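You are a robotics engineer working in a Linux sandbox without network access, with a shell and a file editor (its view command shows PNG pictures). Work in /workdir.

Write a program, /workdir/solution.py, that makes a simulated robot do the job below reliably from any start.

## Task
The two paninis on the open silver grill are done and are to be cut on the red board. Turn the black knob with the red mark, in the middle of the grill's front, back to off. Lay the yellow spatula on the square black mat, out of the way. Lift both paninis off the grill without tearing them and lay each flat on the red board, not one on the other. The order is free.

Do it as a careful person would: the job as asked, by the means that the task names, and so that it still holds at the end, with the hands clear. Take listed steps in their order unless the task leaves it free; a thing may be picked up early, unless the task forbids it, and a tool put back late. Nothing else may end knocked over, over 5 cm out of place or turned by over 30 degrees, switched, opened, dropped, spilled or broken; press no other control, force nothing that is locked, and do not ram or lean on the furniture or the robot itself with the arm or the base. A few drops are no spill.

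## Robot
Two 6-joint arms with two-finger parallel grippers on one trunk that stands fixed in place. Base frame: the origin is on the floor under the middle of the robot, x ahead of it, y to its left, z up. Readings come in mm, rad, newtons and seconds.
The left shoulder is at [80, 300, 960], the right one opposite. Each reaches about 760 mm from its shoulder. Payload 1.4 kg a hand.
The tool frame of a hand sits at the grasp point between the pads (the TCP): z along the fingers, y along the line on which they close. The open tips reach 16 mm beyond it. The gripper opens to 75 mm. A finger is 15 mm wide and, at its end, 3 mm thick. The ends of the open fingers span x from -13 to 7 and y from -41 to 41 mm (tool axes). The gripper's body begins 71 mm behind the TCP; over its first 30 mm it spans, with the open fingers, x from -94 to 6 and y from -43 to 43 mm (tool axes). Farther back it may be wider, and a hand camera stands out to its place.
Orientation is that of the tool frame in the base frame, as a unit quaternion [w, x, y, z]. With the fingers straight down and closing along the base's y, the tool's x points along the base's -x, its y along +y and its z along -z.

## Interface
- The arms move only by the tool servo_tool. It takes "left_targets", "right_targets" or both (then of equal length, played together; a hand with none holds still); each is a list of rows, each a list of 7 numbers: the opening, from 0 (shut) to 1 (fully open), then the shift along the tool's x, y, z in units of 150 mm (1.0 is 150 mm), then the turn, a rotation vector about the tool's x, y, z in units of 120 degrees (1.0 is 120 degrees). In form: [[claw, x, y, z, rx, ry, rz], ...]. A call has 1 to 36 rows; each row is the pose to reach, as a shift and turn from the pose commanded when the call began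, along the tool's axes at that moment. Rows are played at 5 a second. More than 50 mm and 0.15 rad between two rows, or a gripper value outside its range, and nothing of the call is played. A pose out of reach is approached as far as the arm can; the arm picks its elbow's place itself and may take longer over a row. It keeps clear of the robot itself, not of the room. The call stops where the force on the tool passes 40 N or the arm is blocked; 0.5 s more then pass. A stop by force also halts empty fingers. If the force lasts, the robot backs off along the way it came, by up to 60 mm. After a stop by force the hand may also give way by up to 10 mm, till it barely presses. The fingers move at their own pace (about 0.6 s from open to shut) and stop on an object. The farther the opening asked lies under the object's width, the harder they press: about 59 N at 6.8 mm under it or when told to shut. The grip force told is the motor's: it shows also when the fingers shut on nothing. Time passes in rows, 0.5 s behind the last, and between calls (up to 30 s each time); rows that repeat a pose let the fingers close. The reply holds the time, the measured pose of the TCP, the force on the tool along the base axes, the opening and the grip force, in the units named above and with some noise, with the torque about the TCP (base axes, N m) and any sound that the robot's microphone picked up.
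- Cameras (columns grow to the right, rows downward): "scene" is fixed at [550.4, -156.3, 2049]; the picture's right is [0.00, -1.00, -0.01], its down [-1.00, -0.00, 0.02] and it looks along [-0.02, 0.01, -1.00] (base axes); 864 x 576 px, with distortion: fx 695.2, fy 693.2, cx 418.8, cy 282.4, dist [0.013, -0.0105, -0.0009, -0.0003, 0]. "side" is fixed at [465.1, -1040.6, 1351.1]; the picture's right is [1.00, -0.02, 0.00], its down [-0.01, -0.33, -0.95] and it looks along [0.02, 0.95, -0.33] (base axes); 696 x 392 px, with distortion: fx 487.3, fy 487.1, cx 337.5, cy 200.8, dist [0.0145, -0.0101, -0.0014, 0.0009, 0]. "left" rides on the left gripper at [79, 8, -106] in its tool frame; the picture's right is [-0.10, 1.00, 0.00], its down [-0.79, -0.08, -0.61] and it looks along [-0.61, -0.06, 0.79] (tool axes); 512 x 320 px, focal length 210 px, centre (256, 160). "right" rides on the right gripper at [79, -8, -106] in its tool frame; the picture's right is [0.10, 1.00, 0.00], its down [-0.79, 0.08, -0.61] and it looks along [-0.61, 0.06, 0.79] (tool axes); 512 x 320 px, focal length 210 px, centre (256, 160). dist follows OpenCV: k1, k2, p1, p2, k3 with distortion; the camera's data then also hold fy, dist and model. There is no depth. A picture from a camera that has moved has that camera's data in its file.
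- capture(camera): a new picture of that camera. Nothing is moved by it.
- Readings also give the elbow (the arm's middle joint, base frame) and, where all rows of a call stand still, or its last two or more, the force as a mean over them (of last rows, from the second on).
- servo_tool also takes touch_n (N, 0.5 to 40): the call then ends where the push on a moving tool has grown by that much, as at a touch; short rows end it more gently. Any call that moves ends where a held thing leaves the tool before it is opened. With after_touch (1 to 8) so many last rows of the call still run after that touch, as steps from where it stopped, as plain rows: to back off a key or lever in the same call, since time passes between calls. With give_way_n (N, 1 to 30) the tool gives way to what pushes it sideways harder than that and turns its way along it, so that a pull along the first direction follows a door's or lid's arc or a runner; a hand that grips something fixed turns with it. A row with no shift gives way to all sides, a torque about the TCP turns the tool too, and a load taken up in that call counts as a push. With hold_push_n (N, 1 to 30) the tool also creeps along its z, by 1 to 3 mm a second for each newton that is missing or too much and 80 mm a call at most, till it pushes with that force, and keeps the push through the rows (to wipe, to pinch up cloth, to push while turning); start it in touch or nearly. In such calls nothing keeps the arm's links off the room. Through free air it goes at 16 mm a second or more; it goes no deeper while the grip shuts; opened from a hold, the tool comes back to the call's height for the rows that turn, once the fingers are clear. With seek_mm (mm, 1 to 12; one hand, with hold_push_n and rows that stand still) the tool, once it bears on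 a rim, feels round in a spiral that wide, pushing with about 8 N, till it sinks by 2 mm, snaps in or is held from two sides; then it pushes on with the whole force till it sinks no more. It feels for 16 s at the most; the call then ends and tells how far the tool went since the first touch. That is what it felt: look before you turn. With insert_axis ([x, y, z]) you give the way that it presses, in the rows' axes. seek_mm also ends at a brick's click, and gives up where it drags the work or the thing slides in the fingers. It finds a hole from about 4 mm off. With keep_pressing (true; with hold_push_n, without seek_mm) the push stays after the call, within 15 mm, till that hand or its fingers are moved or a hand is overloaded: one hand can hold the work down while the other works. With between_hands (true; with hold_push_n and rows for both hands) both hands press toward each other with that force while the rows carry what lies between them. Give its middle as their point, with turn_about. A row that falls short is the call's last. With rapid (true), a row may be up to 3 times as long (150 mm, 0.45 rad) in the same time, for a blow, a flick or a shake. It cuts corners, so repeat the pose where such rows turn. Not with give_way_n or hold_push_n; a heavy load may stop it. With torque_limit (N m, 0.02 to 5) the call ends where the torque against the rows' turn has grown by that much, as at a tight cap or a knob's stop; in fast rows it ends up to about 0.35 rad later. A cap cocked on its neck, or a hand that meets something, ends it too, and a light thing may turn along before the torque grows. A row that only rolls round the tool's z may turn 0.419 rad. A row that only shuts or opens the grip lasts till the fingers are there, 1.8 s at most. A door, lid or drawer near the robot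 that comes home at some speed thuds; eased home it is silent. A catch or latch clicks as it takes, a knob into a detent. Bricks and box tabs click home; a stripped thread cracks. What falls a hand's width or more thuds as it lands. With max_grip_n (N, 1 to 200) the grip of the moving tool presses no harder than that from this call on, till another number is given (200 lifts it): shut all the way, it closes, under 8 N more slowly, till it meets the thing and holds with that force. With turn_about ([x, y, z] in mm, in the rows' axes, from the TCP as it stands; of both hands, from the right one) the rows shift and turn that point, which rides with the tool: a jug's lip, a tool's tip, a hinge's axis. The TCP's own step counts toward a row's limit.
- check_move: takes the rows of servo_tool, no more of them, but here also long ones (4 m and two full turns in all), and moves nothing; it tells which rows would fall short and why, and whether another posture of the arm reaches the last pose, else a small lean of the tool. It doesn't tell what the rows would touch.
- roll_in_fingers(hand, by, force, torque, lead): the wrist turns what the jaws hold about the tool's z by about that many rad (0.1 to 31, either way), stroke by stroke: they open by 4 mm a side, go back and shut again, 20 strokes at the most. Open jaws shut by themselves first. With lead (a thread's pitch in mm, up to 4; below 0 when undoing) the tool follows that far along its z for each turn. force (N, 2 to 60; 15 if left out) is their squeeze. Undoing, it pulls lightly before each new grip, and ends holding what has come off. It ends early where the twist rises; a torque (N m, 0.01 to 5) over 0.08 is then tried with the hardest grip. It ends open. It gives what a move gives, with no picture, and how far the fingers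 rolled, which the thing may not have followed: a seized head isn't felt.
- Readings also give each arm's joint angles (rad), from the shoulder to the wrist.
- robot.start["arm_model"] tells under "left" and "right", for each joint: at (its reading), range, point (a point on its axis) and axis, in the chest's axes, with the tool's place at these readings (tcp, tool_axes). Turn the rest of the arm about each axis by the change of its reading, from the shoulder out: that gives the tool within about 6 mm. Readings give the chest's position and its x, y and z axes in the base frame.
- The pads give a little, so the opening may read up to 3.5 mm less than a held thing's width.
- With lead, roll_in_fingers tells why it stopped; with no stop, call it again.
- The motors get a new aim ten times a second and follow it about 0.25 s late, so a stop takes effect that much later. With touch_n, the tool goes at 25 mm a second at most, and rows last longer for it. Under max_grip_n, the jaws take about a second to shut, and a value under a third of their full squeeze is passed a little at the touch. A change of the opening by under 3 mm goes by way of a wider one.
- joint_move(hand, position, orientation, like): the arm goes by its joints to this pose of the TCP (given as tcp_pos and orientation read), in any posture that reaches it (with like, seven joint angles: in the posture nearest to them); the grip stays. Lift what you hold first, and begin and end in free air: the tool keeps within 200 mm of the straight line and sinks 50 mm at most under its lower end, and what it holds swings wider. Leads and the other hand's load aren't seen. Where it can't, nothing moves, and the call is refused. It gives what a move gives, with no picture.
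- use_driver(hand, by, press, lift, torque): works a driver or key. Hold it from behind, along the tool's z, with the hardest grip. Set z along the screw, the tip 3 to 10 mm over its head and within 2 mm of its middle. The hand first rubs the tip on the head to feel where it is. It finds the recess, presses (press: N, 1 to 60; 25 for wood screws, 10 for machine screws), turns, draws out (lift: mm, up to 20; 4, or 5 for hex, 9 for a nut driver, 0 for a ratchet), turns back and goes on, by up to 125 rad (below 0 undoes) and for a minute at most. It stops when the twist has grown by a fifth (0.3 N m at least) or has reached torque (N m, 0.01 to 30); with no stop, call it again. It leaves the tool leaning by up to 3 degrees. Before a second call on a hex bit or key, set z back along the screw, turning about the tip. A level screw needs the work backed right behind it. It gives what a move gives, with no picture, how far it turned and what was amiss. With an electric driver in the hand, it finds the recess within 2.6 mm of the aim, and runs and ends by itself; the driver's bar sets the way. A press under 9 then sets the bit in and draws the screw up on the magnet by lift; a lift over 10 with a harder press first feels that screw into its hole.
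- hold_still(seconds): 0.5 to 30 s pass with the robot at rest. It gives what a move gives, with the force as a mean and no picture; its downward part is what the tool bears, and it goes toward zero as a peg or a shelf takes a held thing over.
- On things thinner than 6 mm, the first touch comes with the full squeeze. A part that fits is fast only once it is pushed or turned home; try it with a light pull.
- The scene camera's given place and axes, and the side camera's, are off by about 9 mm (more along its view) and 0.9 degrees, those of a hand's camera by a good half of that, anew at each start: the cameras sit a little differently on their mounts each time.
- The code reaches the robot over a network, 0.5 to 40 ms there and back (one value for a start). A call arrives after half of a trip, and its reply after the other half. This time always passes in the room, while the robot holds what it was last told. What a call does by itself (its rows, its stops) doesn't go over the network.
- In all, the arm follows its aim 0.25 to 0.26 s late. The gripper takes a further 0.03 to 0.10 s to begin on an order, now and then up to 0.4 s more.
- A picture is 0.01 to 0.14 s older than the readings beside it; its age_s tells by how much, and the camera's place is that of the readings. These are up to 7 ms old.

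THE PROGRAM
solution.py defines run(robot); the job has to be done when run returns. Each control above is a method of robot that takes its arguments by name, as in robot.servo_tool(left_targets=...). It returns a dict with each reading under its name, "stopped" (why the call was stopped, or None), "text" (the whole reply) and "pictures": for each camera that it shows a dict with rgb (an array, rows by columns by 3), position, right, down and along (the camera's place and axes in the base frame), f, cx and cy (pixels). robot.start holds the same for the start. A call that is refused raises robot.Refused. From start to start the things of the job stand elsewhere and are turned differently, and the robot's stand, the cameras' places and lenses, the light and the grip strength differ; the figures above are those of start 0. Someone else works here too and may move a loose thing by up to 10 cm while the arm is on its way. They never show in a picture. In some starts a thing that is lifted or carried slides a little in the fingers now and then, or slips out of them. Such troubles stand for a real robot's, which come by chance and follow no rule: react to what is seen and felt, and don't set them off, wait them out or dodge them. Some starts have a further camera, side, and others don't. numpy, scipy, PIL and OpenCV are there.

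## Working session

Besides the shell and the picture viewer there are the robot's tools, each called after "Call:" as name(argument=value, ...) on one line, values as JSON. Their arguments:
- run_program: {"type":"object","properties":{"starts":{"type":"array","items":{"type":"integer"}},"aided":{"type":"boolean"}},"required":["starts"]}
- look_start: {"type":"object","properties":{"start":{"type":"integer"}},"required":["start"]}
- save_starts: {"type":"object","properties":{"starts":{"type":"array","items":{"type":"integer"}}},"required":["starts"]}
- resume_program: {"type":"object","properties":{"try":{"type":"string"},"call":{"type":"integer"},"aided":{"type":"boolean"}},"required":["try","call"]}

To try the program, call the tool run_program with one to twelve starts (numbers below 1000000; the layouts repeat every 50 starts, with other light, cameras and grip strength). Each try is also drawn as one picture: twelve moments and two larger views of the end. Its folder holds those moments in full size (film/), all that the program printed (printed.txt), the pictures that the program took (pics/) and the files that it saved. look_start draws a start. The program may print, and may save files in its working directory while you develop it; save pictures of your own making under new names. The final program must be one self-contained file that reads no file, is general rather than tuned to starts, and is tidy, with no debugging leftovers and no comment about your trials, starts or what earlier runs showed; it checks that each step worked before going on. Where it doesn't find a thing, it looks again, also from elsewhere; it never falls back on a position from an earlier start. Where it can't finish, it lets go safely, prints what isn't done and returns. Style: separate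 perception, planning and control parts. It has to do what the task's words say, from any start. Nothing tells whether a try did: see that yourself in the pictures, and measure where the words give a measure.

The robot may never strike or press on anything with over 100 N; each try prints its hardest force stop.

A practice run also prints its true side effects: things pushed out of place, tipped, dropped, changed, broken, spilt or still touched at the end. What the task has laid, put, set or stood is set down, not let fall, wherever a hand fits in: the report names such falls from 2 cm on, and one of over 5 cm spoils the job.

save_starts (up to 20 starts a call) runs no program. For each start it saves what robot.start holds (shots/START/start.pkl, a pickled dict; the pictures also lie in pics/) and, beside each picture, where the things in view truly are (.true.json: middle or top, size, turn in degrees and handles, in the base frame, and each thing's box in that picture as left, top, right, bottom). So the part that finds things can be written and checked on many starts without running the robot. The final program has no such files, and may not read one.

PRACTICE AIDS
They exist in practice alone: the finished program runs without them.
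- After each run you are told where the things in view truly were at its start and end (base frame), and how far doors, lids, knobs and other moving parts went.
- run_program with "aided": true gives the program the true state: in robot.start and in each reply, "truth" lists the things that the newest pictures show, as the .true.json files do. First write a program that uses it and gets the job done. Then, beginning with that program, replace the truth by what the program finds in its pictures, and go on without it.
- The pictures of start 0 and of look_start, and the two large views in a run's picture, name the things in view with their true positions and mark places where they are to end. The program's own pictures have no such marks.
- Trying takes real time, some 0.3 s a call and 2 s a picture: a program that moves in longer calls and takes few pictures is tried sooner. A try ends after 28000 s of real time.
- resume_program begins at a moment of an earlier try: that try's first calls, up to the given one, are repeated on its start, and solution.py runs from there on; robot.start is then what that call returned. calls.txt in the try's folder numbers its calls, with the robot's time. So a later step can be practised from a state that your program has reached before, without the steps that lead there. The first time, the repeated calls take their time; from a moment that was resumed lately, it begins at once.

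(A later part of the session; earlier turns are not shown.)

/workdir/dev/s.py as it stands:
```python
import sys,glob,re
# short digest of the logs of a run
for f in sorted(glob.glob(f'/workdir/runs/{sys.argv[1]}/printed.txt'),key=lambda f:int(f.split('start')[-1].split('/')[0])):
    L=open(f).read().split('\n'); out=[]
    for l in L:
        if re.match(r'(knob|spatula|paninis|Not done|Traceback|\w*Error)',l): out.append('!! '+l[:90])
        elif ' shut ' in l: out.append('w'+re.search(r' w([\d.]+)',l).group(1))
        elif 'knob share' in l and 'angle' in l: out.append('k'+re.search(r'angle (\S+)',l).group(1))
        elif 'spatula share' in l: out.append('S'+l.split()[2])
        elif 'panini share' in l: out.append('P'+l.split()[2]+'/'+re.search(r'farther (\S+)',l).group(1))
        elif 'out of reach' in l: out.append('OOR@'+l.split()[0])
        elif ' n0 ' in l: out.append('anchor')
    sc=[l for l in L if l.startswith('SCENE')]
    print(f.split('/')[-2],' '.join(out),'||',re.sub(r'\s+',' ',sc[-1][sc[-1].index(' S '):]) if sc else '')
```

Call:
run_program(starts=[14,16,19,20,23,15], aided=true)

```text
start 14: the program ran to its end; ended at 147 s after 103 calls; force stops 0; side effects: none; picture: runs/015_start14/film.png
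truly, at the start (base frame, mm): function dial middle [512.0, -518.0, 957.0], turned to 80.5 degrees (shut 0.0, open 80.0); high heat spatula middle [550.0, -181.0, 936.0], turned -90.0 degrees; table mat top [551.0, 240.0, 916.0], turned -62.0 degrees; panini middle [620.0, -457.0, 1024.0]; board top [550.0, -180.0, 921.0], turned 0.0 degrees; panini middle [616.0, -590.0, 1024.0]; table mat middle [551.0, 240.0, 913.0], turned -62.0 degrees; heat dial middle [512.0, -590.0, 956.0], turned to 216.0 degrees (shut 0.0, open 216.0); dinner plate middle [550.0, 600.0, 922.0], turned -90.0 degrees; top right drawer unit drawer middle [542.0, -590.0, 778.0], slid to 0.0 (shut 0.0, open 475.0); panini grill middle [650.0, -520.0, 974.0], turned -90.0 degrees; left cabinet drawer middle [542.0, 555.0, 778.0], slid to 0.0 (shut 0.0, open 475.0); plastic board middle [550.0, -180.0, 915.0], turned 0.0 degrees
truly, at the end (base frame, mm): function dial middle [512.0, -518.0, 957.0], turned to -0.0 degrees (shut 0.0, open 80.0); high heat spatula middle [553.0, 231.0, 932.0], turned -18.0 degrees; table mat top [552.0, 236.0, 916.0], turned -62.0 degrees; panini middle [629.0, -166.0, 941.0]; board top [550.0, -180.0, 921.0], turned 0.0 degrees; panini middle [499.0, -214.0, 941.0]; heat dial middle [512.0, -590.0, 956.0], turned to 216.0 degrees (shut 0.0, open 216.0); dinner plate middle [550.0, 600.0, 922.0], turned -90.0 degrees; panini grill middle [650.0, -520.0, 974.0], turned -90.0 degrees; top right drawer unit drawer middle [542.0, -590.0, 778.0], slid to 0.0 (shut 0.0, open 475.0); table mat middle [552.0, 236.0, 913.0], turned -62.0 degrees; plastic board middle [550.0, -180.0, 915.0], turned 0.0 degrees
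truly, parts that move: function dial turns from 0 (shut) to 80 (open) degrees: 80.5 at the start, -0.2 to 80.5 on the way, -0 at the end; heat dial turns from 0 (shut) to 216 (open) degrees: 216 at the start, 216 to 216 on the way, 216 at the end; top right drawer unit drawer slides from 0 (shut) to 475 (open) mm: 0 at the start, 0 to 0 on the way, 0 at the end; left cabinet drawer slides from 0 (shut) to 475 (open) mm: 0 at the start, 0 to 0 on the way, 0 at the end; second right drawer unit drawer slides from 0 (shut) to 475 (open) mm: 0 at the start, 0 to 0 on the way, 0 at the end; upper grill plate turns from 0 (shut) to 21 (open) degrees: 2.6 at the start, 1.3 to 2.6 on the way, 1.3 at the end; grill lid turns from 0 (shut) to 90 (open) degrees: 90 at the start, 90 to 90 on the way, 90 at the end; middle cabinet drawer slides from 0 (shut) to 475 (open) mm: 0 at the start, 0 to 0 on the way, 0 at the end
                                                                                                                                                                                                                                                                                                                                                                                                                                                                                                                                                                                                                                                                                                                                                                                                                                                                                                                                                                                                                                                                                                                                                                                                                                                                                                                                                                                                                                                                                                                                   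                                                                                                                                                                                                                                                                                                                                                                                                                                                                                                                                                                                                                                                                                                                                                                                                                                                                                                                                                                                                                                                              END

start 16: the program ran to its end; ended at 150 s after 106 calls; force stops 0; side effects: none; picture: runs/015_start16/film.png
truly, at the start (base frame, mm): function dial middle [512.0, -518.0, 957.0], turned to 80.5 degrees (shut 0.0, open 80.0); high heat spatula middle [550.0, -181.0, 936.0], turned -90.0 degrees; table mat top [492.0, 215.0, 916.0], turned 171.0 degrees; panini middle [620.0, -457.0, 1024.0]; board top [550.0, -180.0, 921.0], turned 0.0 degrees; panini middle [616.0, -590.0, 1024.0]; table mat middle [492.0, 215.0, 913.0], turned 171.0 degrees; heat dial middle [512.0, -590.0, 956.0], turned to 216.0 degrees (shut 0.0, open 216.0); dinner plate middle [550.0, 600.0, 922.0], turned -90.0 degrees; top right drawer unit drawer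 middle [542.0, -590.0, 778.0], slid to 0.0 (shut 0.0, open 475.0); panini grill middle [650.0, -520.0, 974.0], turned -90.0 degrees; left cabinet drawer middle [542.0, 555.0, 778.0], slid to 0.0 (shut 0.0, open 475.0); plastic board middle [550.0, -180.0, 915.0], turned 0.0 degrees
truly, at the end (base frame, mm): function dial middle [512.0, -518.0, 957.0], turned to -0.7 degrees (shut 0.0, open 80.0); high heat spatula middle [478.0, 202.0, 932.0], turned -52.0 degrees; table mat top [492.0, 215.0, 916.0], turned 171.0 degrees; panini middle [624.0, -171.0, 941.0]; board top [554.0, -183.0, 921.0], turned 0.0 degrees; panini middle [482.0, -228.0, 941.0]; heat dial middle [512.0, -590.0, 956.0], turned to 216.0 degrees (shut 0.0, open 216.0); dinner plate middle [550.0, 600.0, 922.0], turned -90.0 degrees; panini grill middle [650.0, -520.0, 974.0], turned -90.0 degrees; table mat middle [492.0, 215.0, 913.0], turned 171.0 degrees; left cabinet drawer middle [542.0, 555.0, 778.0], slid to 0.0 (shut 0.0, open 475.0); top right drawer unit drawer middle [542.0, -590.0, 778.0], slid to 0.0 (shut 0.0, open 475.0); plastic board middle [554.0, -183.0, 915.0], turned 0.0 degrees
truly, parts that move: function dial turns from 0 (shut) to 80 (open) degrees: 80.5 at the start, -1.5 to 80.5 on the way, -0.7 at the end; heat dial turns from 0 (shut) to 216 (open) degrees: 216 at the start, 216 to 216 on the way, 216 at the end; top right drawer unit drawer slides from 0 (shut) to 475 (open) mm: 0 at the start, 0 to 0 on the way, 0 at the end; left cabinet drawer slides from 0 (shut) to 475 (open) mm: 0 at the start, 0 to 0 on the way, 0 at the end; second right drawer unit drawer slides from 0 (shut) to 475 (open) mm: 0 at the start, 0 to 0 on the way, 0 at the end; upper grill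 plate turns from 0 (shut) to 21 (open) degrees: 2.6 at the start, 2.1 to 2.6 on the way, 2.1 at the end; grill lid turns from 0 (shut) to 90 (open) degrees: 90 at the start, 90 to 90 on the way, 90 at the end; middle cabinet drawer slides from 0 (shut) to 475 (open) mm: 0 at the start, 0 to 0 on the way, 0 at the end
                                                                                                                                                                                                                                                                                                                                                                                                                                                                                                                                                                                                                                                                                                                                                                                                                                                                                                                                                                                                                                                                                                                                                                                                                                                                                                                                                                                                                                                                                                                                                                                                                                                                                                                                                                                                                                                                                                                                                                                                                                                                                                                                                                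                                                                                                                                                                                                                                                                                                                                                                                                                                 END

start 19: the program ran to its end; ended at 146 s after 99 calls; force stops 0; side effects: none; picture: runs/015_start19/film.png
truly, at the start (base frame, mm): function dial middle [512.0, -518.0, 957.0], turned to 80.5 degrees (shut 0.0, open 80.0); high heat spatula middle [550.0, -181.0, 936.0], turned -90.0 degrees; table mat top [539.0, 194.0, 916.0], turned 3.0 degrees; panini middle [620.0, -457.0, 1024.0]; board top [550.0, -180.0, 921.0], turned 0.0 degrees; panini middle [616.0, -590.0, 1024.0]; table mat middle [539.0, 194.0, 913.0], turned 3.0 degrees; heat dial middle [512.0, -590.0, 956.0], turned to 216.0 degrees (shut 0.0, open 216.0); dinner plate middle [550.0, 600.0, 922.0], turned -90.0 degrees; panini grill middle [650.0, -520.0, 974.0], turned -90.0 degrees; top right drawer unit drawer middle [542.0, -590.0, 778.0], slid to 0.0 (shut 0.0, open 475.0); plastic board middle [550.0, -180.0, 915.0], turned 0.0 degrees; left cabinet drawer middle [542.0, 555.0, 778.0], slid to 0.0 (shut 0.0, open 475.0)
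truly, at the end (base frame, mm): function dial middle [512.0, -518.0, 957.0], turned to -0.3 degrees (shut 0.0, open 80.0); high heat spatula middle [537.0, 173.0, 932.0], turned -43.0 degrees; table mat top [537.0, 190.0, 916.0], turned 3.0 degrees; panini middle [601.0, -214.0, 941.0]; board top [550.0, -180.0, 921.0], turned 0.0 degrees; panini middle [469.0, -227.0, 941.0]; heat dial middle [512.0, -590.0, 956.0], turned to 216.0 degrees (shut 0.0, open 216.0); panini grill middle [650.0, -520.0, 974.0], turned -90.0 degrees; top right drawer unit drawer middle [542.0, -590.0, 778.0], slid to 0.0 (shut 0.0, open 475.0); plastic board middle [550.0, -180.0, 915.0], turned 0.0 degrees; table mat middle [537.0, 190.0, 913.0], turned 3.0 degrees
truly, parts that move: function dial turns from 0 (shut) to 80 (open) degrees: 80.5 at the start, -2 to 80.5 on the way, -0.3 at the end; heat dial turns from 0 (shut) to 216 (open) degrees: 216 at the start, 216 to 216 on the way, 216 at the end; top right drawer unit drawer slides from 0 (shut) to 475 (open) mm: 0 at the start, 0 to 0 on the way, 0 at the end; left cabinet drawer slides from 0 (shut) to 475 (open) mm: 0 at the start, 0 to 0 on the way, 0 at the end; second right drawer unit drawer slides from 0 (shut) to 475 (open) mm: 0 at the start, 0 to 0 on the way, 0 at the end; upper grill plate turns from 0 (shut) to 21 (open) degrees: 2.6 at the start, 1.7 to 2.6 on the way, 1.7 at the end; grill lid turns from 0 (shut) to 90 (open) degrees: 90 at the start, 90 to 90 on the way, 90 at the end; middle cabinet drawer slides from 0 (shut) to 475 (open) mm: 0 at the start, 0 to 0 on the way, 0 at the end
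                                                                                                                                                                                                                                                                                                                                                                                                                                                                                                                                                                                                                                                                                                                                                                                                                                                                                                                                                                                                                                                                                                                                                                                                                                                                                                                                                                                                                                                                                                                                                                                                                                                                                                                                                                                                                                                                                                                                                                                                                                                                                                                                                                                                                                                                                                                                                                                                                                                                                                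                                                                                                 END

start 20: the program ran to its end; ended at 139 s after 100 calls; force stops 0; side effects: none; picture: runs/015_start20/film.png
truly, at the start (base frame, mm): function dial middle [512.0, -518.0, 957.0], turned to 80.5 degrees (shut 0.0, open 80.0); high heat spatula middle [550.0, -181.0, 936.0], turned -90.0 degrees; table mat top [447.0, 156.0, 916.0], turned -158.0 degrees; panini middle [620.0, -457.0, 1024.0]; board top [550.0, -180.0, 921.0], turned 0.0 degrees; panini middle [616.0, -590.0, 1024.0]; table mat middle [447.0, 156.0, 913.0], turned -158.0 degrees; heat dial middle [512.0, -590.0, 956.0], turned to 216.0 degrees (shut 0.0, open 216.0); dinner plate middle [550.0, 600.0, 922.0], turned -90.0 degrees; top right drawer unit drawer middle [542.0, -590.0, 778.0], slid to 0.0 (shut 0.0, open 475.0); panini grill middle [650.0, -520.0, 974.0], turned -90.0 degrees; left cabinet drawer middle [542.0, 555.0, 778.0], slid to 0.0 (shut 0.0, open 475.0); plastic board middle [550.0, -180.0, 915.0], turned 0.0 degrees
truly, at the end (base frame, mm): function dial middle [512.0, -518.0, 957.0], turned to -0.0 degrees (shut 0.0, open 80.0); high heat spatula middle [446.0, 138.0, 932.0], turned -21.0 degrees; table mat top [447.0, 155.0, 916.0], turned -158.0 degrees; panini middle [619.0, -166.0, 941.0]; board top [550.0, -180.0, 921.0], turned 0.0 degrees; panini middle [487.0, -220.0, 941.0]; heat dial middle [512.0, -590.0, 956.0], turned to 216.0 degrees (shut 0.0, open 216.0); dinner plate middle [550.0, 600.0, 922.0], turned -90.0 degrees; panini grill middle [650.0, -520.0, 974.0], turned -90.0 degrees; top right drawer unit drawer middle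 [542.0, -590.0, 778.0], slid to 0.0 (shut 0.0, open 475.0); table mat middle [447.0, 155.0, 913.0], turned -158.0 degrees; drip drawer middle [660.0, -632.0, 929.0], slid to 0.0 (shut 0.0, open 95.0); plastic board middle [550.0, -180.0, 915.0], turned 0.0 degrees
truly, parts that move: function dial turns from 0 (shut) to 80 (open) degrees: 80.5 at the start, -0.1 to 80.5 on the way, -0 at the end; heat dial turns from 0 (shut) to 216 (open) degrees: 216 at the start, 216 to 216 on the way, 216 at the end; top right drawer unit drawer slides from 0 (shut) to 475 (open) mm: 0 at the start, 0 to 0 on the way, 0 at the end; left cabinet drawer slides from 0 (shut) to 475 (open) mm: 0 at the start, 0 to 0 on the way, 0 at the end; drip drawer slides from 0 (shut) to 95 (open) mm: 0 at the start, 0 to 0 on the way, 0 at the end; second right drawer unit drawer slides from 0 (shut) to 475 (open) mm: 0 at the start, 0 to 0 on the way, 0 at the end; upper grill plate turns from 0 (shut) to 21 (open) degrees: 2.6 at the start, 2 to 2.6 on the way, 2 at the end; grill lid turns from 0 (shut) to 90 (open) degrees: 90 at the start, 90 to 90 on the way, 90 at the end
                                                                                                                                                                                                                                                                                                                                                                                                                                                                                                                                                                                                                                                                                                                                                                                                                                                                                                                                                                                                                                                                                                                                                                                                                                                                        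                                                                                                                                                                                                                                                                                                                                                                                                                                                                                                                                                                                                                                                                                                                                                                                                                                                                                                                                                                                                                                                                                                                                                                                                                                                                                                                         END

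start 23: the program ran to its end; ended at 140 s after 98 calls; force stops 0; side effects: none; picture: runs/015_start23/film.png
truly, at the start (base frame, mm): function dial middle [512.0, -518.0, 957.0], turned to 80.5 degrees (shut 0.0, open 80.0); high heat spatula middle [550.0, -181.0, 936.0], turned -90.0 degrees; table mat top [574.0, 172.0, 916.0], turned -65.0 degrees; panini middle [620.0, -457.0, 1024.0]; board top [550.0, -180.0, 921.0], turned 0.0 degrees; panini middle [616.0, -590.0, 1024.0]; heat dial middle [512.0, -590.0, 956.0], turned to 216.0 degrees (shut 0.0, open 216.0); table mat middle [574.0, 172.0, 913.0], turned -65.0 degrees; dinner plate middle [550.0, 600.0, 922.0], turned -90.0 degrees; top right drawer unit drawer middle [542.0, -590.0, 778.0], slid to 0.0 (shut 0.0, open 475.0); panini grill middle [650.0, -520.0, 974.0], turned -90.0 degrees; left cabinet drawer middle [542.0, 555.0, 778.0], slid to 0.0 (shut 0.0, open 475.0); plastic board middle [550.0, -180.0, 915.0], turned 0.0 degrees
truly, at the end (base frame, mm): function dial middle [512.0, -518.0, 957.0], turned to -0.2 degrees (shut 0.0, open 80.0); high heat spatula middle [555.0, 144.0, 932.0], turned -109.0 degrees; table mat top [574.0, 172.0, 916.0], turned -65.0 degrees; panini middle [619.0, -191.0, 941.0]; board top [550.0, -180.0, 921.0], turned 0.0 degrees; panini middle [471.0, -223.0, 941.0]; heat dial middle [512.0, -590.0, 956.0], turned to 216.0 degrees (shut 0.0, open 216.0); dinner plate middle [550.0, 600.0, 922.0], turned -90.0 degrees; panini grill middle [650.0, -520.0, 974.0], turned -90.0 degrees; top right drawer unit drawer middle [542.0, -590.0, 778.0], slid to 0.0 (shut 0.0, open 475.0); plastic board middle [550.0, -180.0, 915.0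], turned 0.0 degrees
truly, parts that move: function dial turns from 0 (shut) to 80 (open) degrees: 80.5 at the start, -0.2 to 80.5 on the way, -0.2 at the end; heat dial turns from 0 (shut) to 216 (open) degrees: 216 at the start, 216 to 216 on the way, 216 at the end; top right drawer unit drawer slides from 0 (shut) to 475 (open) mm: 0 at the start, 0 to 0 on the way, 0 at the end; left cabinet drawer slides from 0 (shut) to 475 (open) mm: 0 at the start, 0 to 0 on the way, 0 at the end; second right drawer unit drawer slides from 0 (shut) to 475 (open) mm: 0 at the start, 0 to 0 on the way, 0 at the end; upper grill plate turns from 0 (shut) to 21 (open) degrees: 2.6 at the start, 2 to 2.6 on the way, 2 at the end; grill lid turns from 0 (shut) to 90 (open) degrees: 90 at the start, 90 to 90 on the way, 90 at the end; middle cabinet drawer slides from 0 (shut) to 475 (open) mm: 0 at the start, 0 to 0 on the way, 0 at the end
                                                                                                                                                                                                                                                                                                                                                                                                                                                                                                                                                                                                                                                                                                                                                                                                                                                                                                                                                                                                                                                                                                                                                                                                                                                                                                                                                                                                                                                                                                               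                                                                                                                                                                                                                                                                                                                                                                                                                                                                                                                                                                                                                                                                                                                                                                                                                                                                                                                                                                                                                                                                                  END

start 15: the program ran to its end; ended at 150 s after 108 calls; force stops 0; side effects: none; picture: runs/015_start15/film.png
truly, at the start (base frame, mm): function dial middle [512.0, -468.0, 957.0], turned to 80.5 degrees (shut 0.0, open 80.0); high heat spatula middle [550.0, -131.0, 936.0], turned -90.0 degrees; table mat top [535.0, 272.0, 916.0], turned 68.0 degrees; panini middle [620.0, -407.0, 1024.0]; board top [550.0, -130.0, 921.0], turned 0.0 degrees; panini middle [616.0, -540.0, 1024.0]; table mat middle [535.0, 272.0, 913.0], turned 68.0 degrees; heat dial middle [512.0, -540.0, 956.0], turned to 216.0 degrees (shut 0.0, open 216.0); top right drawer unit drawer middle [542.0, -540.0, 778.0], slid to 0.0 (shut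 0.0, open 475.0); panini grill middle [650.0, -470.0, 974.0], turned -90.0 degrees; middle cabinet drawer middle [542.0, 35.0, 778.0], slid to 0.0 (shut 0.0, open 475.0); dinner plate middle [550.0, 650.0, 922.0], turned -90.0 degrees
truly, at the end (base frame, mm): function dial middle [512.0, -468.0, 957.0], turned to -1.0 degrees (shut 0.0, open 80.0); high heat spatula middle [533.0, 256.0, 932.0], turned -68.0 degrees; table mat top [532.0, 270.0, 916.0], turned 68.0 degrees; panini middle [616.0, -132.0, 941.0]; board top [550.0, -130.0, 921.0], turned 0.0 degrees; panini middle [484.0, -178.0, 941.0]; heat dial middle [512.0, -540.0, 956.0], turned to 216.0 degrees (shut 0.0, open 216.0); dinner plate middle [550.0, 650.0, 922.0], turned -90.0 degrees; table mat middle [532.0, 270.0, 913.0], turned 68.0 degrees; panini grill middle [650.0, -470.0, 974.0], turned -90.0 degrees; top right drawer unit drawer middle [542.0, -540.0, 778.0], slid to 0.0 (shut 0.0, open 475.0)
truly, parts that move: function dial turns from 0 (shut) to 80 (open) degrees: 80.5 at the start, -1.1 to 80.5 on the way, -1 at the end; heat dial turns from 0 (shut) to 216 (open) degrees: 216 at the start, 216 to 216 on the way, 216 at the end; top right drawer unit drawer slides from 0 (shut) to 475 (open) mm: 0 at the start, 0 to 0 on the way, 0 at the end; middle cabinet drawer slides from 0 (shut) to 475 (open) mm: 0 at the start, 0 to 0 on the way, 0 at the end; second right drawer unit drawer slides from 0 (shut) to 475 (open) mm: 0 at the start, 0 to 0 on the way, 0 at the end; upper grill plate turns from 0 (shut) to 21 (open) degrees: 2.6 at the start, 2 to 2.6 on the way, 2 at the end; grill lid turns from 0 (shut) to 90 (open) degrees: 90 at the start, 90 to 90 on the way, 90 at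 the end; left cabinet drawer slides from 0 (shut) to 475 (open) mm: 0 at the start, 0 to 0 on the way, 0 at the end
                                                                                                                                                                                                                                                                                                                                                                                                                                                                                                                                                                                                                                                                                                                                                                                                                                                                                                                                                                                                                                                                                                                                                                                                                                                                                                                                                                                                                                                                                                                                                                                                                                                                                                                                                                                                                                                                                                                                                                                                                                                                                                                                                                                                                                                                                                                                                                           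                                                                                                                                                                                                                      END
```

```bash
cd /workdir; ls; wc -l src/*.py; python3 dev/s.py '015_*'
```

```text
__pycache__
dev
pics
runs
shots
solution.py
src
start0
view
  161 src/a_head.py
  251 src/b_see.py
  141 src/c_hand.py
  379 src/d_plan.py
  155 src/e_arm.py
  245 src/f_job.py
 1332 total
015_start14 k82.0 k81.0 w8.2 k-2.0 S1.00 w18.8 S0.86 w19.6 P0.81/-6.1 w49.5 w49.0 w51.4 P0.82/-7.6 w56.2 ||  S [553 228 916]163 17 [('[ 627 -168 921]-20', 39), ('[ 496 -215 921]-43', 38)]
015_start15 k84.0 k83.0 w8.4 k-3.0 S0.96 w17.5 S1.00 w19.1 P0.89/-8.7 w46.1 w49.0 w50.5 P0.73/-7.9 w60.7 ||  S [529 250 916]112 22 [('[ 612 -132 921]-22', 41), ('[ 479 -177 921]-45', 25)]
015_start16 k82.0 k83.0 w8.7 k-4.0 S0.98 w18.0 S0.99 w19.5 P0.91/2.2 w47.4 w48.4 w51.5 P0.90/-4.8 w58.0 ||  S [472 188 916]128 15 [('[ 616 -173 921]-17', 47), ('[ 474 -231 921]-35', 31)]
015_start19 k82.0 k81.0 w8.5 k-3.0 S0.95 w17.8 S0.85 w19.2 P0.89/5.5 w43.3 w49.6 w52.5 !! paninis: stopped in row 18 (right hand): the held thing left the tool; the commanded pose  anchor P0.72/-8.0 w60.7 ||  S [532 165 916]137 16 [('[ 592 -222 921]-83', 32), ('[ 463 -232 921]-53', 21)]
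015_start20 k84.0 k81.0 w8.2 k-2.0 S1.00 w18.5 S0.99 w18.8 P0.85/0.8 w57.4 P0.91/-7.3 w57.8 ||  S [454 132 916]157 10 [('[ 617 -167 921]-29', 47), ('[ 485 -222 921]-41', 33)]
015_start23 k82.0 k81.0 w8.4 k-3.0 S0.93 w17.7 S0.88 w18.3 P0.80/-7.9 w57.0 P0.80/-13.8 w61.4 ||  S [549 135 916]71 9 [('[ 617 -201 921]-51', 55), ('[ 467 -230 921]-45', 28)]
```

```bash
cd /workdir; cat src/a_head.py src/d_plan.py
```

```text
"""Turn the grill off, lay the spatula on the mat and both paninis on the board.

The overhead camera gives a rough map of the counter.  Before each grasp the hand's
own camera measures the thing against the fingers, and after each step a new picture
tells whether it worked.  Lengths are in mm, in the robot's base frame.
"""
import itertools
from collections import Counter
from contextlib import suppress
from dataclasses import dataclass, replace

import cv2
import numpy as np
from scipy.ndimage import gaussian_filter1d, minimum_filter1d
from scipy.spatial.transform import Rotation

# ======================================================================================
# Sizes of the room, the things and the hand
# ======================================================================================

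COUNTER_FRONT, COUNTER_Z = 315.0, 910.0
BOARD_SIZE, BOARD_Z = (379.0, 259.0), COUNTER_Z + 11
MAT_SIZE, MAT_Z = (301.0, 291.0), COUNTER_Z + 6
PLATE_SIZE, PLATE_Z = (240.0, 314.0), COUNTER_Z + 94       # the grill's black cooking plate
PANINI_THICKNESS = 40.0

# The grill's casing with its knobs, and its open lid: middle of the top and size, from the plate.
GRILL_PARTS = (((0, 0, -20), (286, 334)), ((210, 0, 330), (170, 390)))

# The middle knob in the frame of the plate: its disc's centre and its axis (inward).
KNOB_OFFSET = np.array([-123.0, 2.0, -48.0])
KNOB_AXIS = np.array([0.985, 0.0, -0.174])
KNOB_RADIUS, KNOB_BAR_HEIGHT = 18.5, 18.0
PANEL_HEIGHT = 69.3         # of the grill's front, which bears the knobs

# The spatula as it lies: place along it (blade positive), half width, height.
SPATULA_PROFILE = np.array([
    [-155, 3, 4], [-150, 9, 5], [-140, 12, 7], [-110, 13, 13], [-70, 13, 21],
    [-30, 10.5, 28], [0, 9, 31], [20, 9, 29], [36, 10.5, 22], [50, 17, 15],
    [62, 28, 9], [72, 35, 5], [110, 37, 4], [150, 35, 6], [155, 31, 6]], float)

SPATULA_PARTS = (((-45, 0, 35), (220, 28)), ((105, 0, 12), (100, 74)))
SPATULA_FEET = np.array([[85.0, 0, 0], [-135.0, 0, 0]])
SPATULA_NECK = np.array([-10.0, 0, 27.0])

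# A finger's rim in tool axes, with y counted outward from its pad.
FINGER = np.array([[-58, 0, -62], [-9.5, 0, 12], [5.5, 0, 15.6], [5.5, 2.5, 15.6],
                   [6, 7, -12], [6, 23, -49], [6, 24, -62]])
CAMERA = np.array([79.0, 0.0, -106.0])
MAX_OPENING = 75.0

# How the things are held.
KNOB_SLANT = 20.0           # degrees between the fingers and the knob's axis
KNOB_TIP_GAP = 7.0          # from the fingertips to the knob's disc
PINCH_TIP_GAP = 6.0         # from the fingertips to what a panini lies on
PINCH_SEAT = 42.0           # from the TCP to a panini's middle once it fills the open jaws
PINCH_PUSH = 33.0           # the hand goes on to here, so that it surely does
SPATULA_LIFT, PANINI_LIFT = 45.0, 50.0
KNOB_OPENING, SPATULA_OPENING = 26.0, 48.0
KNOB_GRIP, SPATULA_GRIP, PANINI_GRIP = 20.0, 30.0, 8.0      # N


# ======================================================================================
# Geometry
# ======================================================================================

UP = np.array([0.0, 0.0, 1.0])


def rot(vector):
    return Rotation.from_rotvec(vector).as_matrix()


def rotvec(matrix):
    return Rotation.from_matrix(matrix).as_rotvec()


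def turn(axis, degrees):
    return rot(np.asarray(axis, float) * np.radians(degrees))


def unit(vector):
    return vector / np.linalg.norm(vector, axis=-1, keepdims=True)


def wrap(degrees, period=360.0):
    return (degrees + period / 2) % period - period / 2


@dataclass(frozen=True)
class Pose:
    p: np.ndarray
    R: np.ndarray

    @staticmethod
    def flat(x, y, z, yaw):
        return Pose(np.array([x, y, z], float), turn(UP, yaw))

    @property
    def yaw(self):
        return float(np.degrees(np.arctan2(self.R[1, 0], self.R[0, 0])))

    def apply(self, points):
        return np.asarray(points, float) @ self.R.T + self.p

    def local(self, points):
        return (np.asarray(points, float) - self.p) @ self.R

    def __matmul__(self, other):
        return Pose(self.apply(other.p), self.R @ other.R)

    def inverse(self):
        return Pose(-self.R.T @ self.p, self.R.T)

    def shifted(self, shift):
        return Pose(self.p + shift, self.R)

    def advanced(self, distance):
        """Shifted along its own z, which for a hand is along the fingers."""
        return self.shifted(distance * self.R[:, 2])

    def at_height(self, z):
        return self.shifted(UP * (z - self.p[2]))

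    def toward(self, other, share):
        return Pose(self.p + share * (other.p - self.p),
                    rot(share * rotvec(other.R @ self.R.T)) @ self.R)

    def gap(self, other):
        """Distance in mm and angle in degrees to another pose."""
        return (float(np.linalg.norm(other.p - self.p)),
                float(np.degrees(np.linalg.norm(rotvec(other.R @ self.R.T)))))


def hand_axes(heading, tilt, lean=0.0):
    """Fingers down, tilted toward a heading and leant to its left; they close across it."""
    return (turn(UP, heading) @ turn([1, 0, 0], lean) @ turn([0, -1, 0], tilt)
            @ np.diag([-1.0, 1.0, -1.0]))


def resample(polygon, count):
    """Evenly spaced points on a closed polygon."""
    closed = np.vstack([polygon, polygon[:1]])
    arc = np.r_[0, np.cumsum(np.linalg.norm(np.diff(closed, axis=0), axis=1))]
    at = (np.arange(count) + 0.5) * arc[-1] / count
    return np.column_stack([np.interp(at, arc, column) for column in closed.T])


def rectangle(size):
    return np.array([[1, 1, 0], [-1, 1, 0], [-1, -1, 0], [1, -1, 0]]) * [size[0] / 2, size[1] / 2, 0]


def depth_inside(polygon, points):
    """How far each point lies inside a polygon, seen from above; negative outside."""
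    contour = np.ascontiguousarray(polygon[:, :2], np.float32)
    return np.array([cv2.pointPolygonTest(contour, (float(x), float(y)), True)
                     for x, y in np.atleast_2d(points)[:, :2]])


SPATULA_OUTLINE = resample(np.vstack([SPATULA_PROFILE, SPATULA_PROFILE[::-1] * [1, -1, 1]]), 140)



# ======================================================================================
# Planning: reach, room and routes
# ======================================================================================

class Trouble(Exception):
    """A step did not work; the job lets go, looks again and carries on."""


class Kinematics:
    """An arm: a turning base, three joints that bend in one upright plane, and a wrist."""

    JOINTS = [0, 1, 3, 4, 5, 6]

    def __init__(self, start, hand):
        model = start["arm_model"][hand]
        chest = Pose(np.array(start["chest position"], float), np.array(start["chest axes"], float).T)
        self.rest = np.array(model["at"])[self.JOINTS]
        self.low, self.high = np.array(model["range"])[self.JOINTS].T
        self.points = chest.apply(model["point"])[self.JOINTS]
        self.axes = unit(np.array(model["axis"])[self.JOINTS]) @ chest.R.T
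        self.tool = chest @ Pose(np.array(model["tcp"]), rot(rotvec(np.array(model["tool_axes"]).T)))
        self.wrist = np.r_[self.tool.local(self.points[5])[:2], self.tool.local(self.points[4])[2]]
        corners = np.vstack([self.points[1:4], self.tool.apply(self.wrist)])
        self.links = np.linalg.norm(np.diff(corners, axis=0), axis=1)
        self.shoulder = np.array([np.linalg.norm((self.points[1] - self.points[0])[:2]), self.points[1, 2]])
        self.sense = np.sign(self._angles(self.forward(self.rest + 0.01)) - self._angles(self.tool))
        self.zero = self.rest - self.sense * self._angles(self.tool)

    def _angles(self, tool):
        upper, fore, wrist = self.links
        fingers = tool.R[:, 2]
        x, y, z = tool.apply(self.wrist) - self.points[0] * [1, 1, 0]
        out, side = unit(np.array([[x, y, 0], [-y, x, 0]]))
        pitch = np.pi - np.arctan2(fingers @ out, -fingers[2])
        ahead, up = [np.hypot(x, y), z] - self.shoulder - wrist * np.array([np.sin(pitch), np.cos(pitch)])
        bend = np.arccos(np.clip((ahead ** 2 + up ** 2 - upper ** 2 - fore ** 2) / (2 * upper * fore), -1, 1))
        lean = np.arctan2(ahead, up) - np.arctan2(fore * np.sin(bend), upper + fore * np.cos(bend))
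        pin = (out * np.cos(pitch) - UP * np.sin(pitch)) @ tool.R
        return np.array([np.arctan2(y, x), lean, bend, pitch - lean - bend,
                         np.arccos(fingers @ side), np.arctan2(-pin[1], pin[0])])

    def solve(self, tool):
        return self.sense * self._angles(tool) + self.zero

    def forward(self, angles):
        tool = self.tool
        for point, axis, change in reversed(list(zip(self.points, self.axes, angles - self.rest))):
            R = rot(axis * change)
            tool = Pose(point - R @ point, R) @ tool
        return tool

    def reaches(self, tools, spare=0.0):
        """Whether the arm gets to all poses with that many mm to spare before any limit."""
        low, high = self.low + spare / 150, self.high - spare / 150
        low[2] = self.zero[2] + 2 * np.arccos(1 - (spare + 0.5) / self.links[:2].sum())
        return all(np.all(low < angles) and np.all(angles < high) for angles in map(self.solve, tools))

    def drawn_in(self, tool, spare):
        """The pose itself, or if that stretches the arm too far, the next one toward the shoulder."""
        inward = unit((self.points[0] - tool.p) * [1, 1, 0])
        poses = (tool.shifted(step * inward) for step in range(0, 90, 3))
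        return next((pose for pose in poses if self.reaches([pose], spare)), tool)


@dataclass(frozen=True)
class Block:
    """An upright box with rounded corners, given by the middle of its top."""
    top: Pose
    size: tuple
    rounding: float = 0.0

    def distance(self, points):
        """Seen from above; negative inside."""
        beyond = np.abs(self.top.local(points)[:, :2]) - np.array(self.size) / 2 + self.rounding
        return (np.linalg.norm(np.maximum(beyond, 0), axis=1) + np.minimum(beyond.max(axis=1), 0)
                - self.rounding)


COUNTER = Block(Pose.flat(COUNTER_FRONT + 350, 0, COUNTER_Z, 0), (700, 3000))


def panini_block(panini):
    size = np.ptp(panini.outline, axis=0)[:2] + 4
    return Block(panini.pose.shifted(UP * PANINI_THICKNESS), tuple(size), size[1] / 2)


@dataclass(frozen=True)
class Scene:
    plate: Pose = None
    board: Pose = None
    mat: Pose = None
    spatula: Pose = None
    paninis: tuple = ()

    @property
    def surfaces(self):
        known = ((self.plate, PLATE_SIZE), (self.board, BOARD_SIZE), (self.mat, MAT_SIZE))
        return [COUNTER] + [Block(pose, size) for pose, size in known if pose]

    @property
    def obstacles(self):
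        blocks = self.surfaces + [panini_block(panini) for panini in self.paninis]
        if self.plate:
            blocks += [Block(self.plate @ Pose.flat(*top, 0), size) for top, size in GRILL_PARTS]
        if self.spatula:
            blocks += [Block(self.spatula @ Pose.flat(*top, 0), size) for top, size in SPATULA_PARTS]
        return blocks

    def support(self, points):
        """The height of the surface under each point."""
        return np.max([np.where(block.distance(points) < 0, block.top.p[2], COUNTER_Z)
                       for block in self.surfaces], axis=0)

    @property
    def complete(self):
        return all((self.plate, self.board, self.mat, self.spatula)) and len(self.paninis) == 2

    def without(self, panini):
        return replace(self, paninis=tuple(other for other in self.paninis if other is not panini))


def read_scene(scene, view):
    """Add to a scene what it lacks and this view shows."""
    scene = replace(scene, plate=scene.plate or find_plate(view), board=scene.board or find_board(view),
                    mat=scene.mat or find_mat(view))
    return replace(scene, spatula=scene.spatula or find_spatula(view, scene.support),
                   paninis=max(scene.paninis, tuple(find_paninis(view, scene.support)), key=len))


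def follow_surfaces(scene, view):
    """The same scene, unless the view shows that the board or the mat has been moved."""
    def moved(old, new):
        return old and new and (old.gap(new)[0] > 15 or abs(wrap(new.yaw - old.yaw, 90)) > 6)

    board, mat = find_board(view), find_mat(view)
    if DEBUG: print("   hover", board and (board.p - scene.board.p), mat and (mat.p - scene.mat.p))
    if moved(scene.board, board):
        carried = board @ scene.board.inverse()
        scene = replace(scene, board=board, paninis=tuple(
            replace(panini, pose=carried @ panini.pose) if panini.pose.p[2] == BOARD_Z else panini
            for panini in scene.paninis))
    return replace(scene, mat=mat) if moved(scene.mat, mat) else scene


def finger_tips(opening):
    """Shapes are spheres in tool axes: x, y, z and radius."""
    return np.array([[x, side * opening / 2, z, 2] for x, _, z in FINGER[1:3] for side in (1, -1)])


def hand_body(hand):
    flanks = np.array([[6, 48, -15, 2], [6, 62, -55, 2], [-58, 62, -62, 2], [-94, 43, -71, 2], [0, 38, -100, 6]])
    camera = np.r_[CAMERA + [0, 8 if hand == "left" else -8, 0], 15]
    return np.vstack([flanks, flanks * [1, -1, 1, 1], camera, [40, 0, -106, 8], [-44, 0, -166, 50]])


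def rise(tool, shape, obstacles, margin):
    """How far the tool must go up for its shape to clear the obstacles; negative if it does."""
    points, reach = tool.apply(shape[:, :3]), shape[:, 3] + margin
    return max(np.where(block.distance(points) < reach, block.top.p[2] + reach - points[:, 2], -np.inf).max()
               for block in obstacles)


def plan_route(kinematics, start, goal, shape, obstacles, margin):
    """The joints' straight way between two poses, raised just enough to pass over everything."""
    first, last = kinematics.solve(start), kinematics.solve(goal)
    count = 3 + int(np.abs(last - first).max() / 0.02)
    way = [kinematics.forward(angles) for angles in np.linspace(first, last, count)]
    places = np.array([tool.p for tool in way])
    needed = places[:, 2] + [max(rise(tool, shape, obstacles, margin), 0) for tool in way]
    travelled = np.r_[0, np.cumsum(np.linalg.norm(np.diff(places[:, :2], axis=0), axis=1) + 2)]
    heights = (needed - 1.2 * np.abs(travelled[:, None] - travelled)).max(axis=1)
    route = [kinematics.drawn_in(tool.at_height(z), 10) for tool, z in zip(way, heights)]
    raised = [tool for tool, extra in zip(route, heights - places[:, 2]) if extra > 1]
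    return route + [goal] if kinematics.reaches(raised, 4) else None


# ======================================================================================
# Planning: grasps and places
# ======================================================================================

LOOKOUTS = [(hand, Pose(np.array([360.0, y, 1170.0]), hand_axes(0, 12)))
            for hand, y in (("right", -480), ("right", -200), ("left", 200))]


def knob_view(knob):
    """A tool pose from which the camera looks along the knob's axis."""
    R = knob.R @ hand_axes(0, 50)
    return Pose(knob.apply([-80, 0, 0]), R)


def knob_grasp(knob, angle, standoff=0.0):
    """The pads on both flanks of the bar, with the camera under the knob when it is off."""
    R = knob.R @ turn([1, 0, 0], angle) @ hand_axes(0, 90 - KNOB_SLANT)
    return Pose(knob.apply([-KNOB_TIP_GAP - standoff, 0, 0]) - R @ [-2, 0, 14], R)


@dataclass(frozen=True)
class Transfer:
    """Which hand takes the spatula, and how it holds it in the spatula's frame."""
    hand: str
    hold: Pose
    goal: Pose
    onto_mat: bool = True


def spatula_holds(limit):
    """Holds across the neck with the reach that each must have to spare; the least awkward first."""
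    options = itertools.product((0, 180), (0, 15, 30), range(-42, 43, 7), (40, 28, 16))
    rated = [(0.3 * tilt + abs(lean) + 0.7 * (40 - spare), hand_axes(heading, tilt, lean), spare)
             for heading, tilt, lean, spare in options]
    holds = []
    for awkwardness, R, spare in sorted(rated, key=lambda option: option[0]):
        if awkwardness <= limit:
            hold = Pose(SPATULA_NECK - R @ [-2, 0, 5], R).advanced(6)
            lowest = hold.apply(finger_tips(SPATULA_OPENING)[:, :3])[:, 2].min()
            holds.append((hold.advanced(min(lowest - 1, 0) / -R[2, 2]), spare))
    return holds


def spatula_load(hold):
    """The shape of the held spatula, for planning its route."""
    return np.insert(hold.local(SPATULA_PROFILE[::2] * [1, 0, 0]), 3, 5, axis=1)


def spatula_view(tool):
    return tool.advanced(-45).shifted(25 * UP)


def laid_spatula(scene, x, y, yaw):
    pose = Pose.flat(x, y, 0, yaw)
    return pose.at_height(scene.support(pose.apply(SPATULA_FEET)).mean())


def spatula_margin(spatula, mat):
    """How far the spatula's outline stays inside the mat."""
    return -Block(mat, MAT_SIZE).distance(spatula.apply(SPATULA_OUTLINE)).max()


def mat_places(scene):
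    """Along a diagonal, where the whole spatula fits; those clear of the counter's edge first."""
    places = []
    for skew, corner in itertools.product((0, 8, -8), (45, 135, 225, 315)):
        yaw = scene.mat.yaw + corner + skew
        places.append(laid_spatula(scene, *(scene.mat.p - 12 * turn(UP, yaw)[:, 0])[:2], yaw))
    return sorted(places, key=lambda place: COUNTER.distance(place.apply(SPATULA_FEET)).max() > 0)


def relay_places(scene):
    """Places between the shoulders where one hand can leave the spatula for the other."""
    def free(place):
        outline = place.apply(SPATULA_OUTLINE)
        feet = place.apply(SPATULA_FEET)
        return (COUNTER.distance(outline).max() < -5
                and all(np.abs(block.distance(feet)).min() > 25 for block in scene.surfaces)
                and all(panini_block(panini).distance(outline).min() > 30 for panini in scene.paninis))

    spots = sorted(itertools.product(range(420, 541, 30), range(-60, 121, 30)),
                   key=lambda spot: np.hypot(spot[0] - 480, spot[1] - 20))
    return list(filter(free, (laid_spatula(scene, x, y, yaw) for x, y in spots for yaw in range(0, 360, 20))))


def spatula_transfers(scene, arms, holds, start, goals):
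    obstacles = replace(scene, spatula=None).obstacles

    def possible(hand, tool, spare):
        way = [spatula_view(tool), tool.shifted(SPATULA_LIFT * UP), tool.advanced(-35), tool]
        return (arms[hand].reaches(way, spare)
                and all(rise(pose, hand_body(hand), obstacles, 12) < 0 for pose in way))

    for (hold, spare), hand in itertools.product(holds, arms):
        if possible(hand, start @ hold, spare):
            yield from (Transfer(hand, hold, goal) for goal in goals if possible(hand, goal @ hold, spare))


def plan_spatula(scene, arms):
    """Straight to the mat if one hand reaches both; else to where the other hand can take over."""
    goals, relays = mat_places(scene), relay_places(scene)
    for holds in map(spatula_holds, (30, 42, 70)):
        direct = spatula_transfers(scene, arms, holds, scene.spatula, goals)
        relayed = (replace(transfer, onto_mat=False)
                   for transfer in spatula_transfers(scene, arms, holds, scene.spatula, relays)
                   if any(spatula_transfers(scene, arms, holds, transfer.goal, goals)))
        if transfer := next(itertools.chain(direct, relayed), None):
            return transfer
    return None


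def spatula_place(scene, kinematics, transfer, hold):
    """The tool pose that lays the held spatula down, on the mat as it lies now."""
    goals = [transfer.goal]
    if transfer.onto_mat and spatula_margin(transfer.goal, scene.mat) < 0:
        goals = mat_places(scene) + relay_places(scene)
    return next((goal @ hold for goal in goals if kinematics.reaches([(goal @ hold).shifted(35 * UP)], 5)), None)


@dataclass(frozen=True)
class Pinch:
    """A hold on one end of a panini, which is wider in the middle than the gripper opens."""
    hand: str
    heading: float          # from the panini's length axis
    tilt: float

    def tool(self, panini, short):
        """With the TCP that far short of the middle and the fingertips just off the ground."""
        frame = panini @ Pose.flat(0, 0, 0, self.heading)
        R = hand_axes(0, self.tilt)
        return frame @ Pose(np.array([-short, 0, PINCH_TIP_GAP - (R @ FINGER[2])[2]]), R)

    def view(self, panini):
        """In front of the panini, with the camera no lower than its top."""
        tool = self.tool(panini, 90)
        return tool.shifted(max(25, panini.p[2] + PANINI_THICKNESS - tool.apply(CAMERA)[2]) * UP)

    @property
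    def load(self):
        """The shape of the held panini, whose far end droops."""
        tool = self.tool(Pose.flat(0, 0, 0, -self.heading), PINCH_SEAT)
        return np.insert(tool.local([[-40, 0, 22], [0, 25, 10], [0, -25, 10], [45, 0, -2]]), 3, 20, axis=1)


def lifted(tool):
    """Where a panini is taken from a grasp: up, and a little toward the robot."""
    return tool.shifted(PANINI_LIFT * UP - 15 * unit(tool.R[:, 2] * [1, 1, 0]))


def plan_pinch(scene, arms, panini):
    obstacles = scene.without(panini).obstacles
    options = sorted(itertools.product(range(-30, 31, 5), range(20, 76, 5), (12, 8, 4)),
                     key=lambda option: 0.07 * option[0] ** 2 + abs(option[1] - 46) - 2.5 * option[2])
    for (skew, tilt, spare), end, hand in itertools.product(options, (0, 180), arms):
        pinch = Pinch(hand, end + skew, tilt)
        way = [pinch.view(panini.pose), pinch.tool(panini.pose, 75), pinch.tool(panini.pose, PINCH_PUSH)]
        if (arms[hand].reaches(way + [lifted(way[-1])], spare)
                and all(rise(tool, hand_body(hand), obstacles, 2 + 0.6 * spare) < 0 for tool in way)):
            return pinch
    return None


def panini_margin(panini, scene):
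    """How far a panini stays inside the board and away from the other things on it."""
    footprint = panini.footprint
    others = [block for block in scene.without(panini).obstacles if block.top.p[2] > BOARD_Z]
    return min([-Block(scene.board, BOARD_SIZE).distance(footprint).max()]
               + [block.distance(footprint).min() for block in others])


def unserved(scene):
    """The paninis that do not yet lie free on the board, nearest first."""
    return sorted((panini for panini in scene.paninis if panini_margin(panini, scene) < -3),
                  key=lambda panini: panini.pose.gap(scene.board)[0])


def plan_serving(scene, kinematics, panini, pinch):
    """Where on the board the held panini goes, and with which tilt of the hand.

    The first takes the far half, so that the second is not carried over it.
    """
    obstacles, board = scene.obstacles, Block(scene.board, BOARD_SIZE)
    empty = all(board.distance(other.footprint).min() > 0 for other in scene.paninis)
    wish = scene.board.p + (np.array([65, 20, 0]) if empty else np.array([-75, -15, 0]))
    spots = scene.board.apply(list(itertools.product(range(-130, 131, 10), range(-70, 71, 10), [0])))

    def cost(place):
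        margin = panini_margin(replace(panini, pose=place), scene)
        awkward = 0.1 * np.linalg.norm(place.p - wish) + 0.1 * abs(wrap(place.yaw + pinch.heading + 30))
        return awkward - min(margin, 40) if margin > 8 else np.inf

    places = [Pose.flat(*spot, heading - pinch.heading) for spot in spots[::2] for heading in range(-60, 61, 15)]
    for price, place in sorted(zip(map(cost, places), places), key=lambda pair: pair[0]):
        if price == np.inf:
            break
        for tilt in sorted(range(25, 61, 5), key=lambda tilt: abs(tilt - pinch.tilt - 1))[:5]:
            tool = replace(pinch, tilt=tilt).tool(place, PINCH_SEAT)
            if (kinematics.reaches([tool, tool.shifted(60 * UP)], 15)
                    and rise(tool, hand_body(pinch.hand), obstacles, 12) < 0):
                return tool
    return None
```

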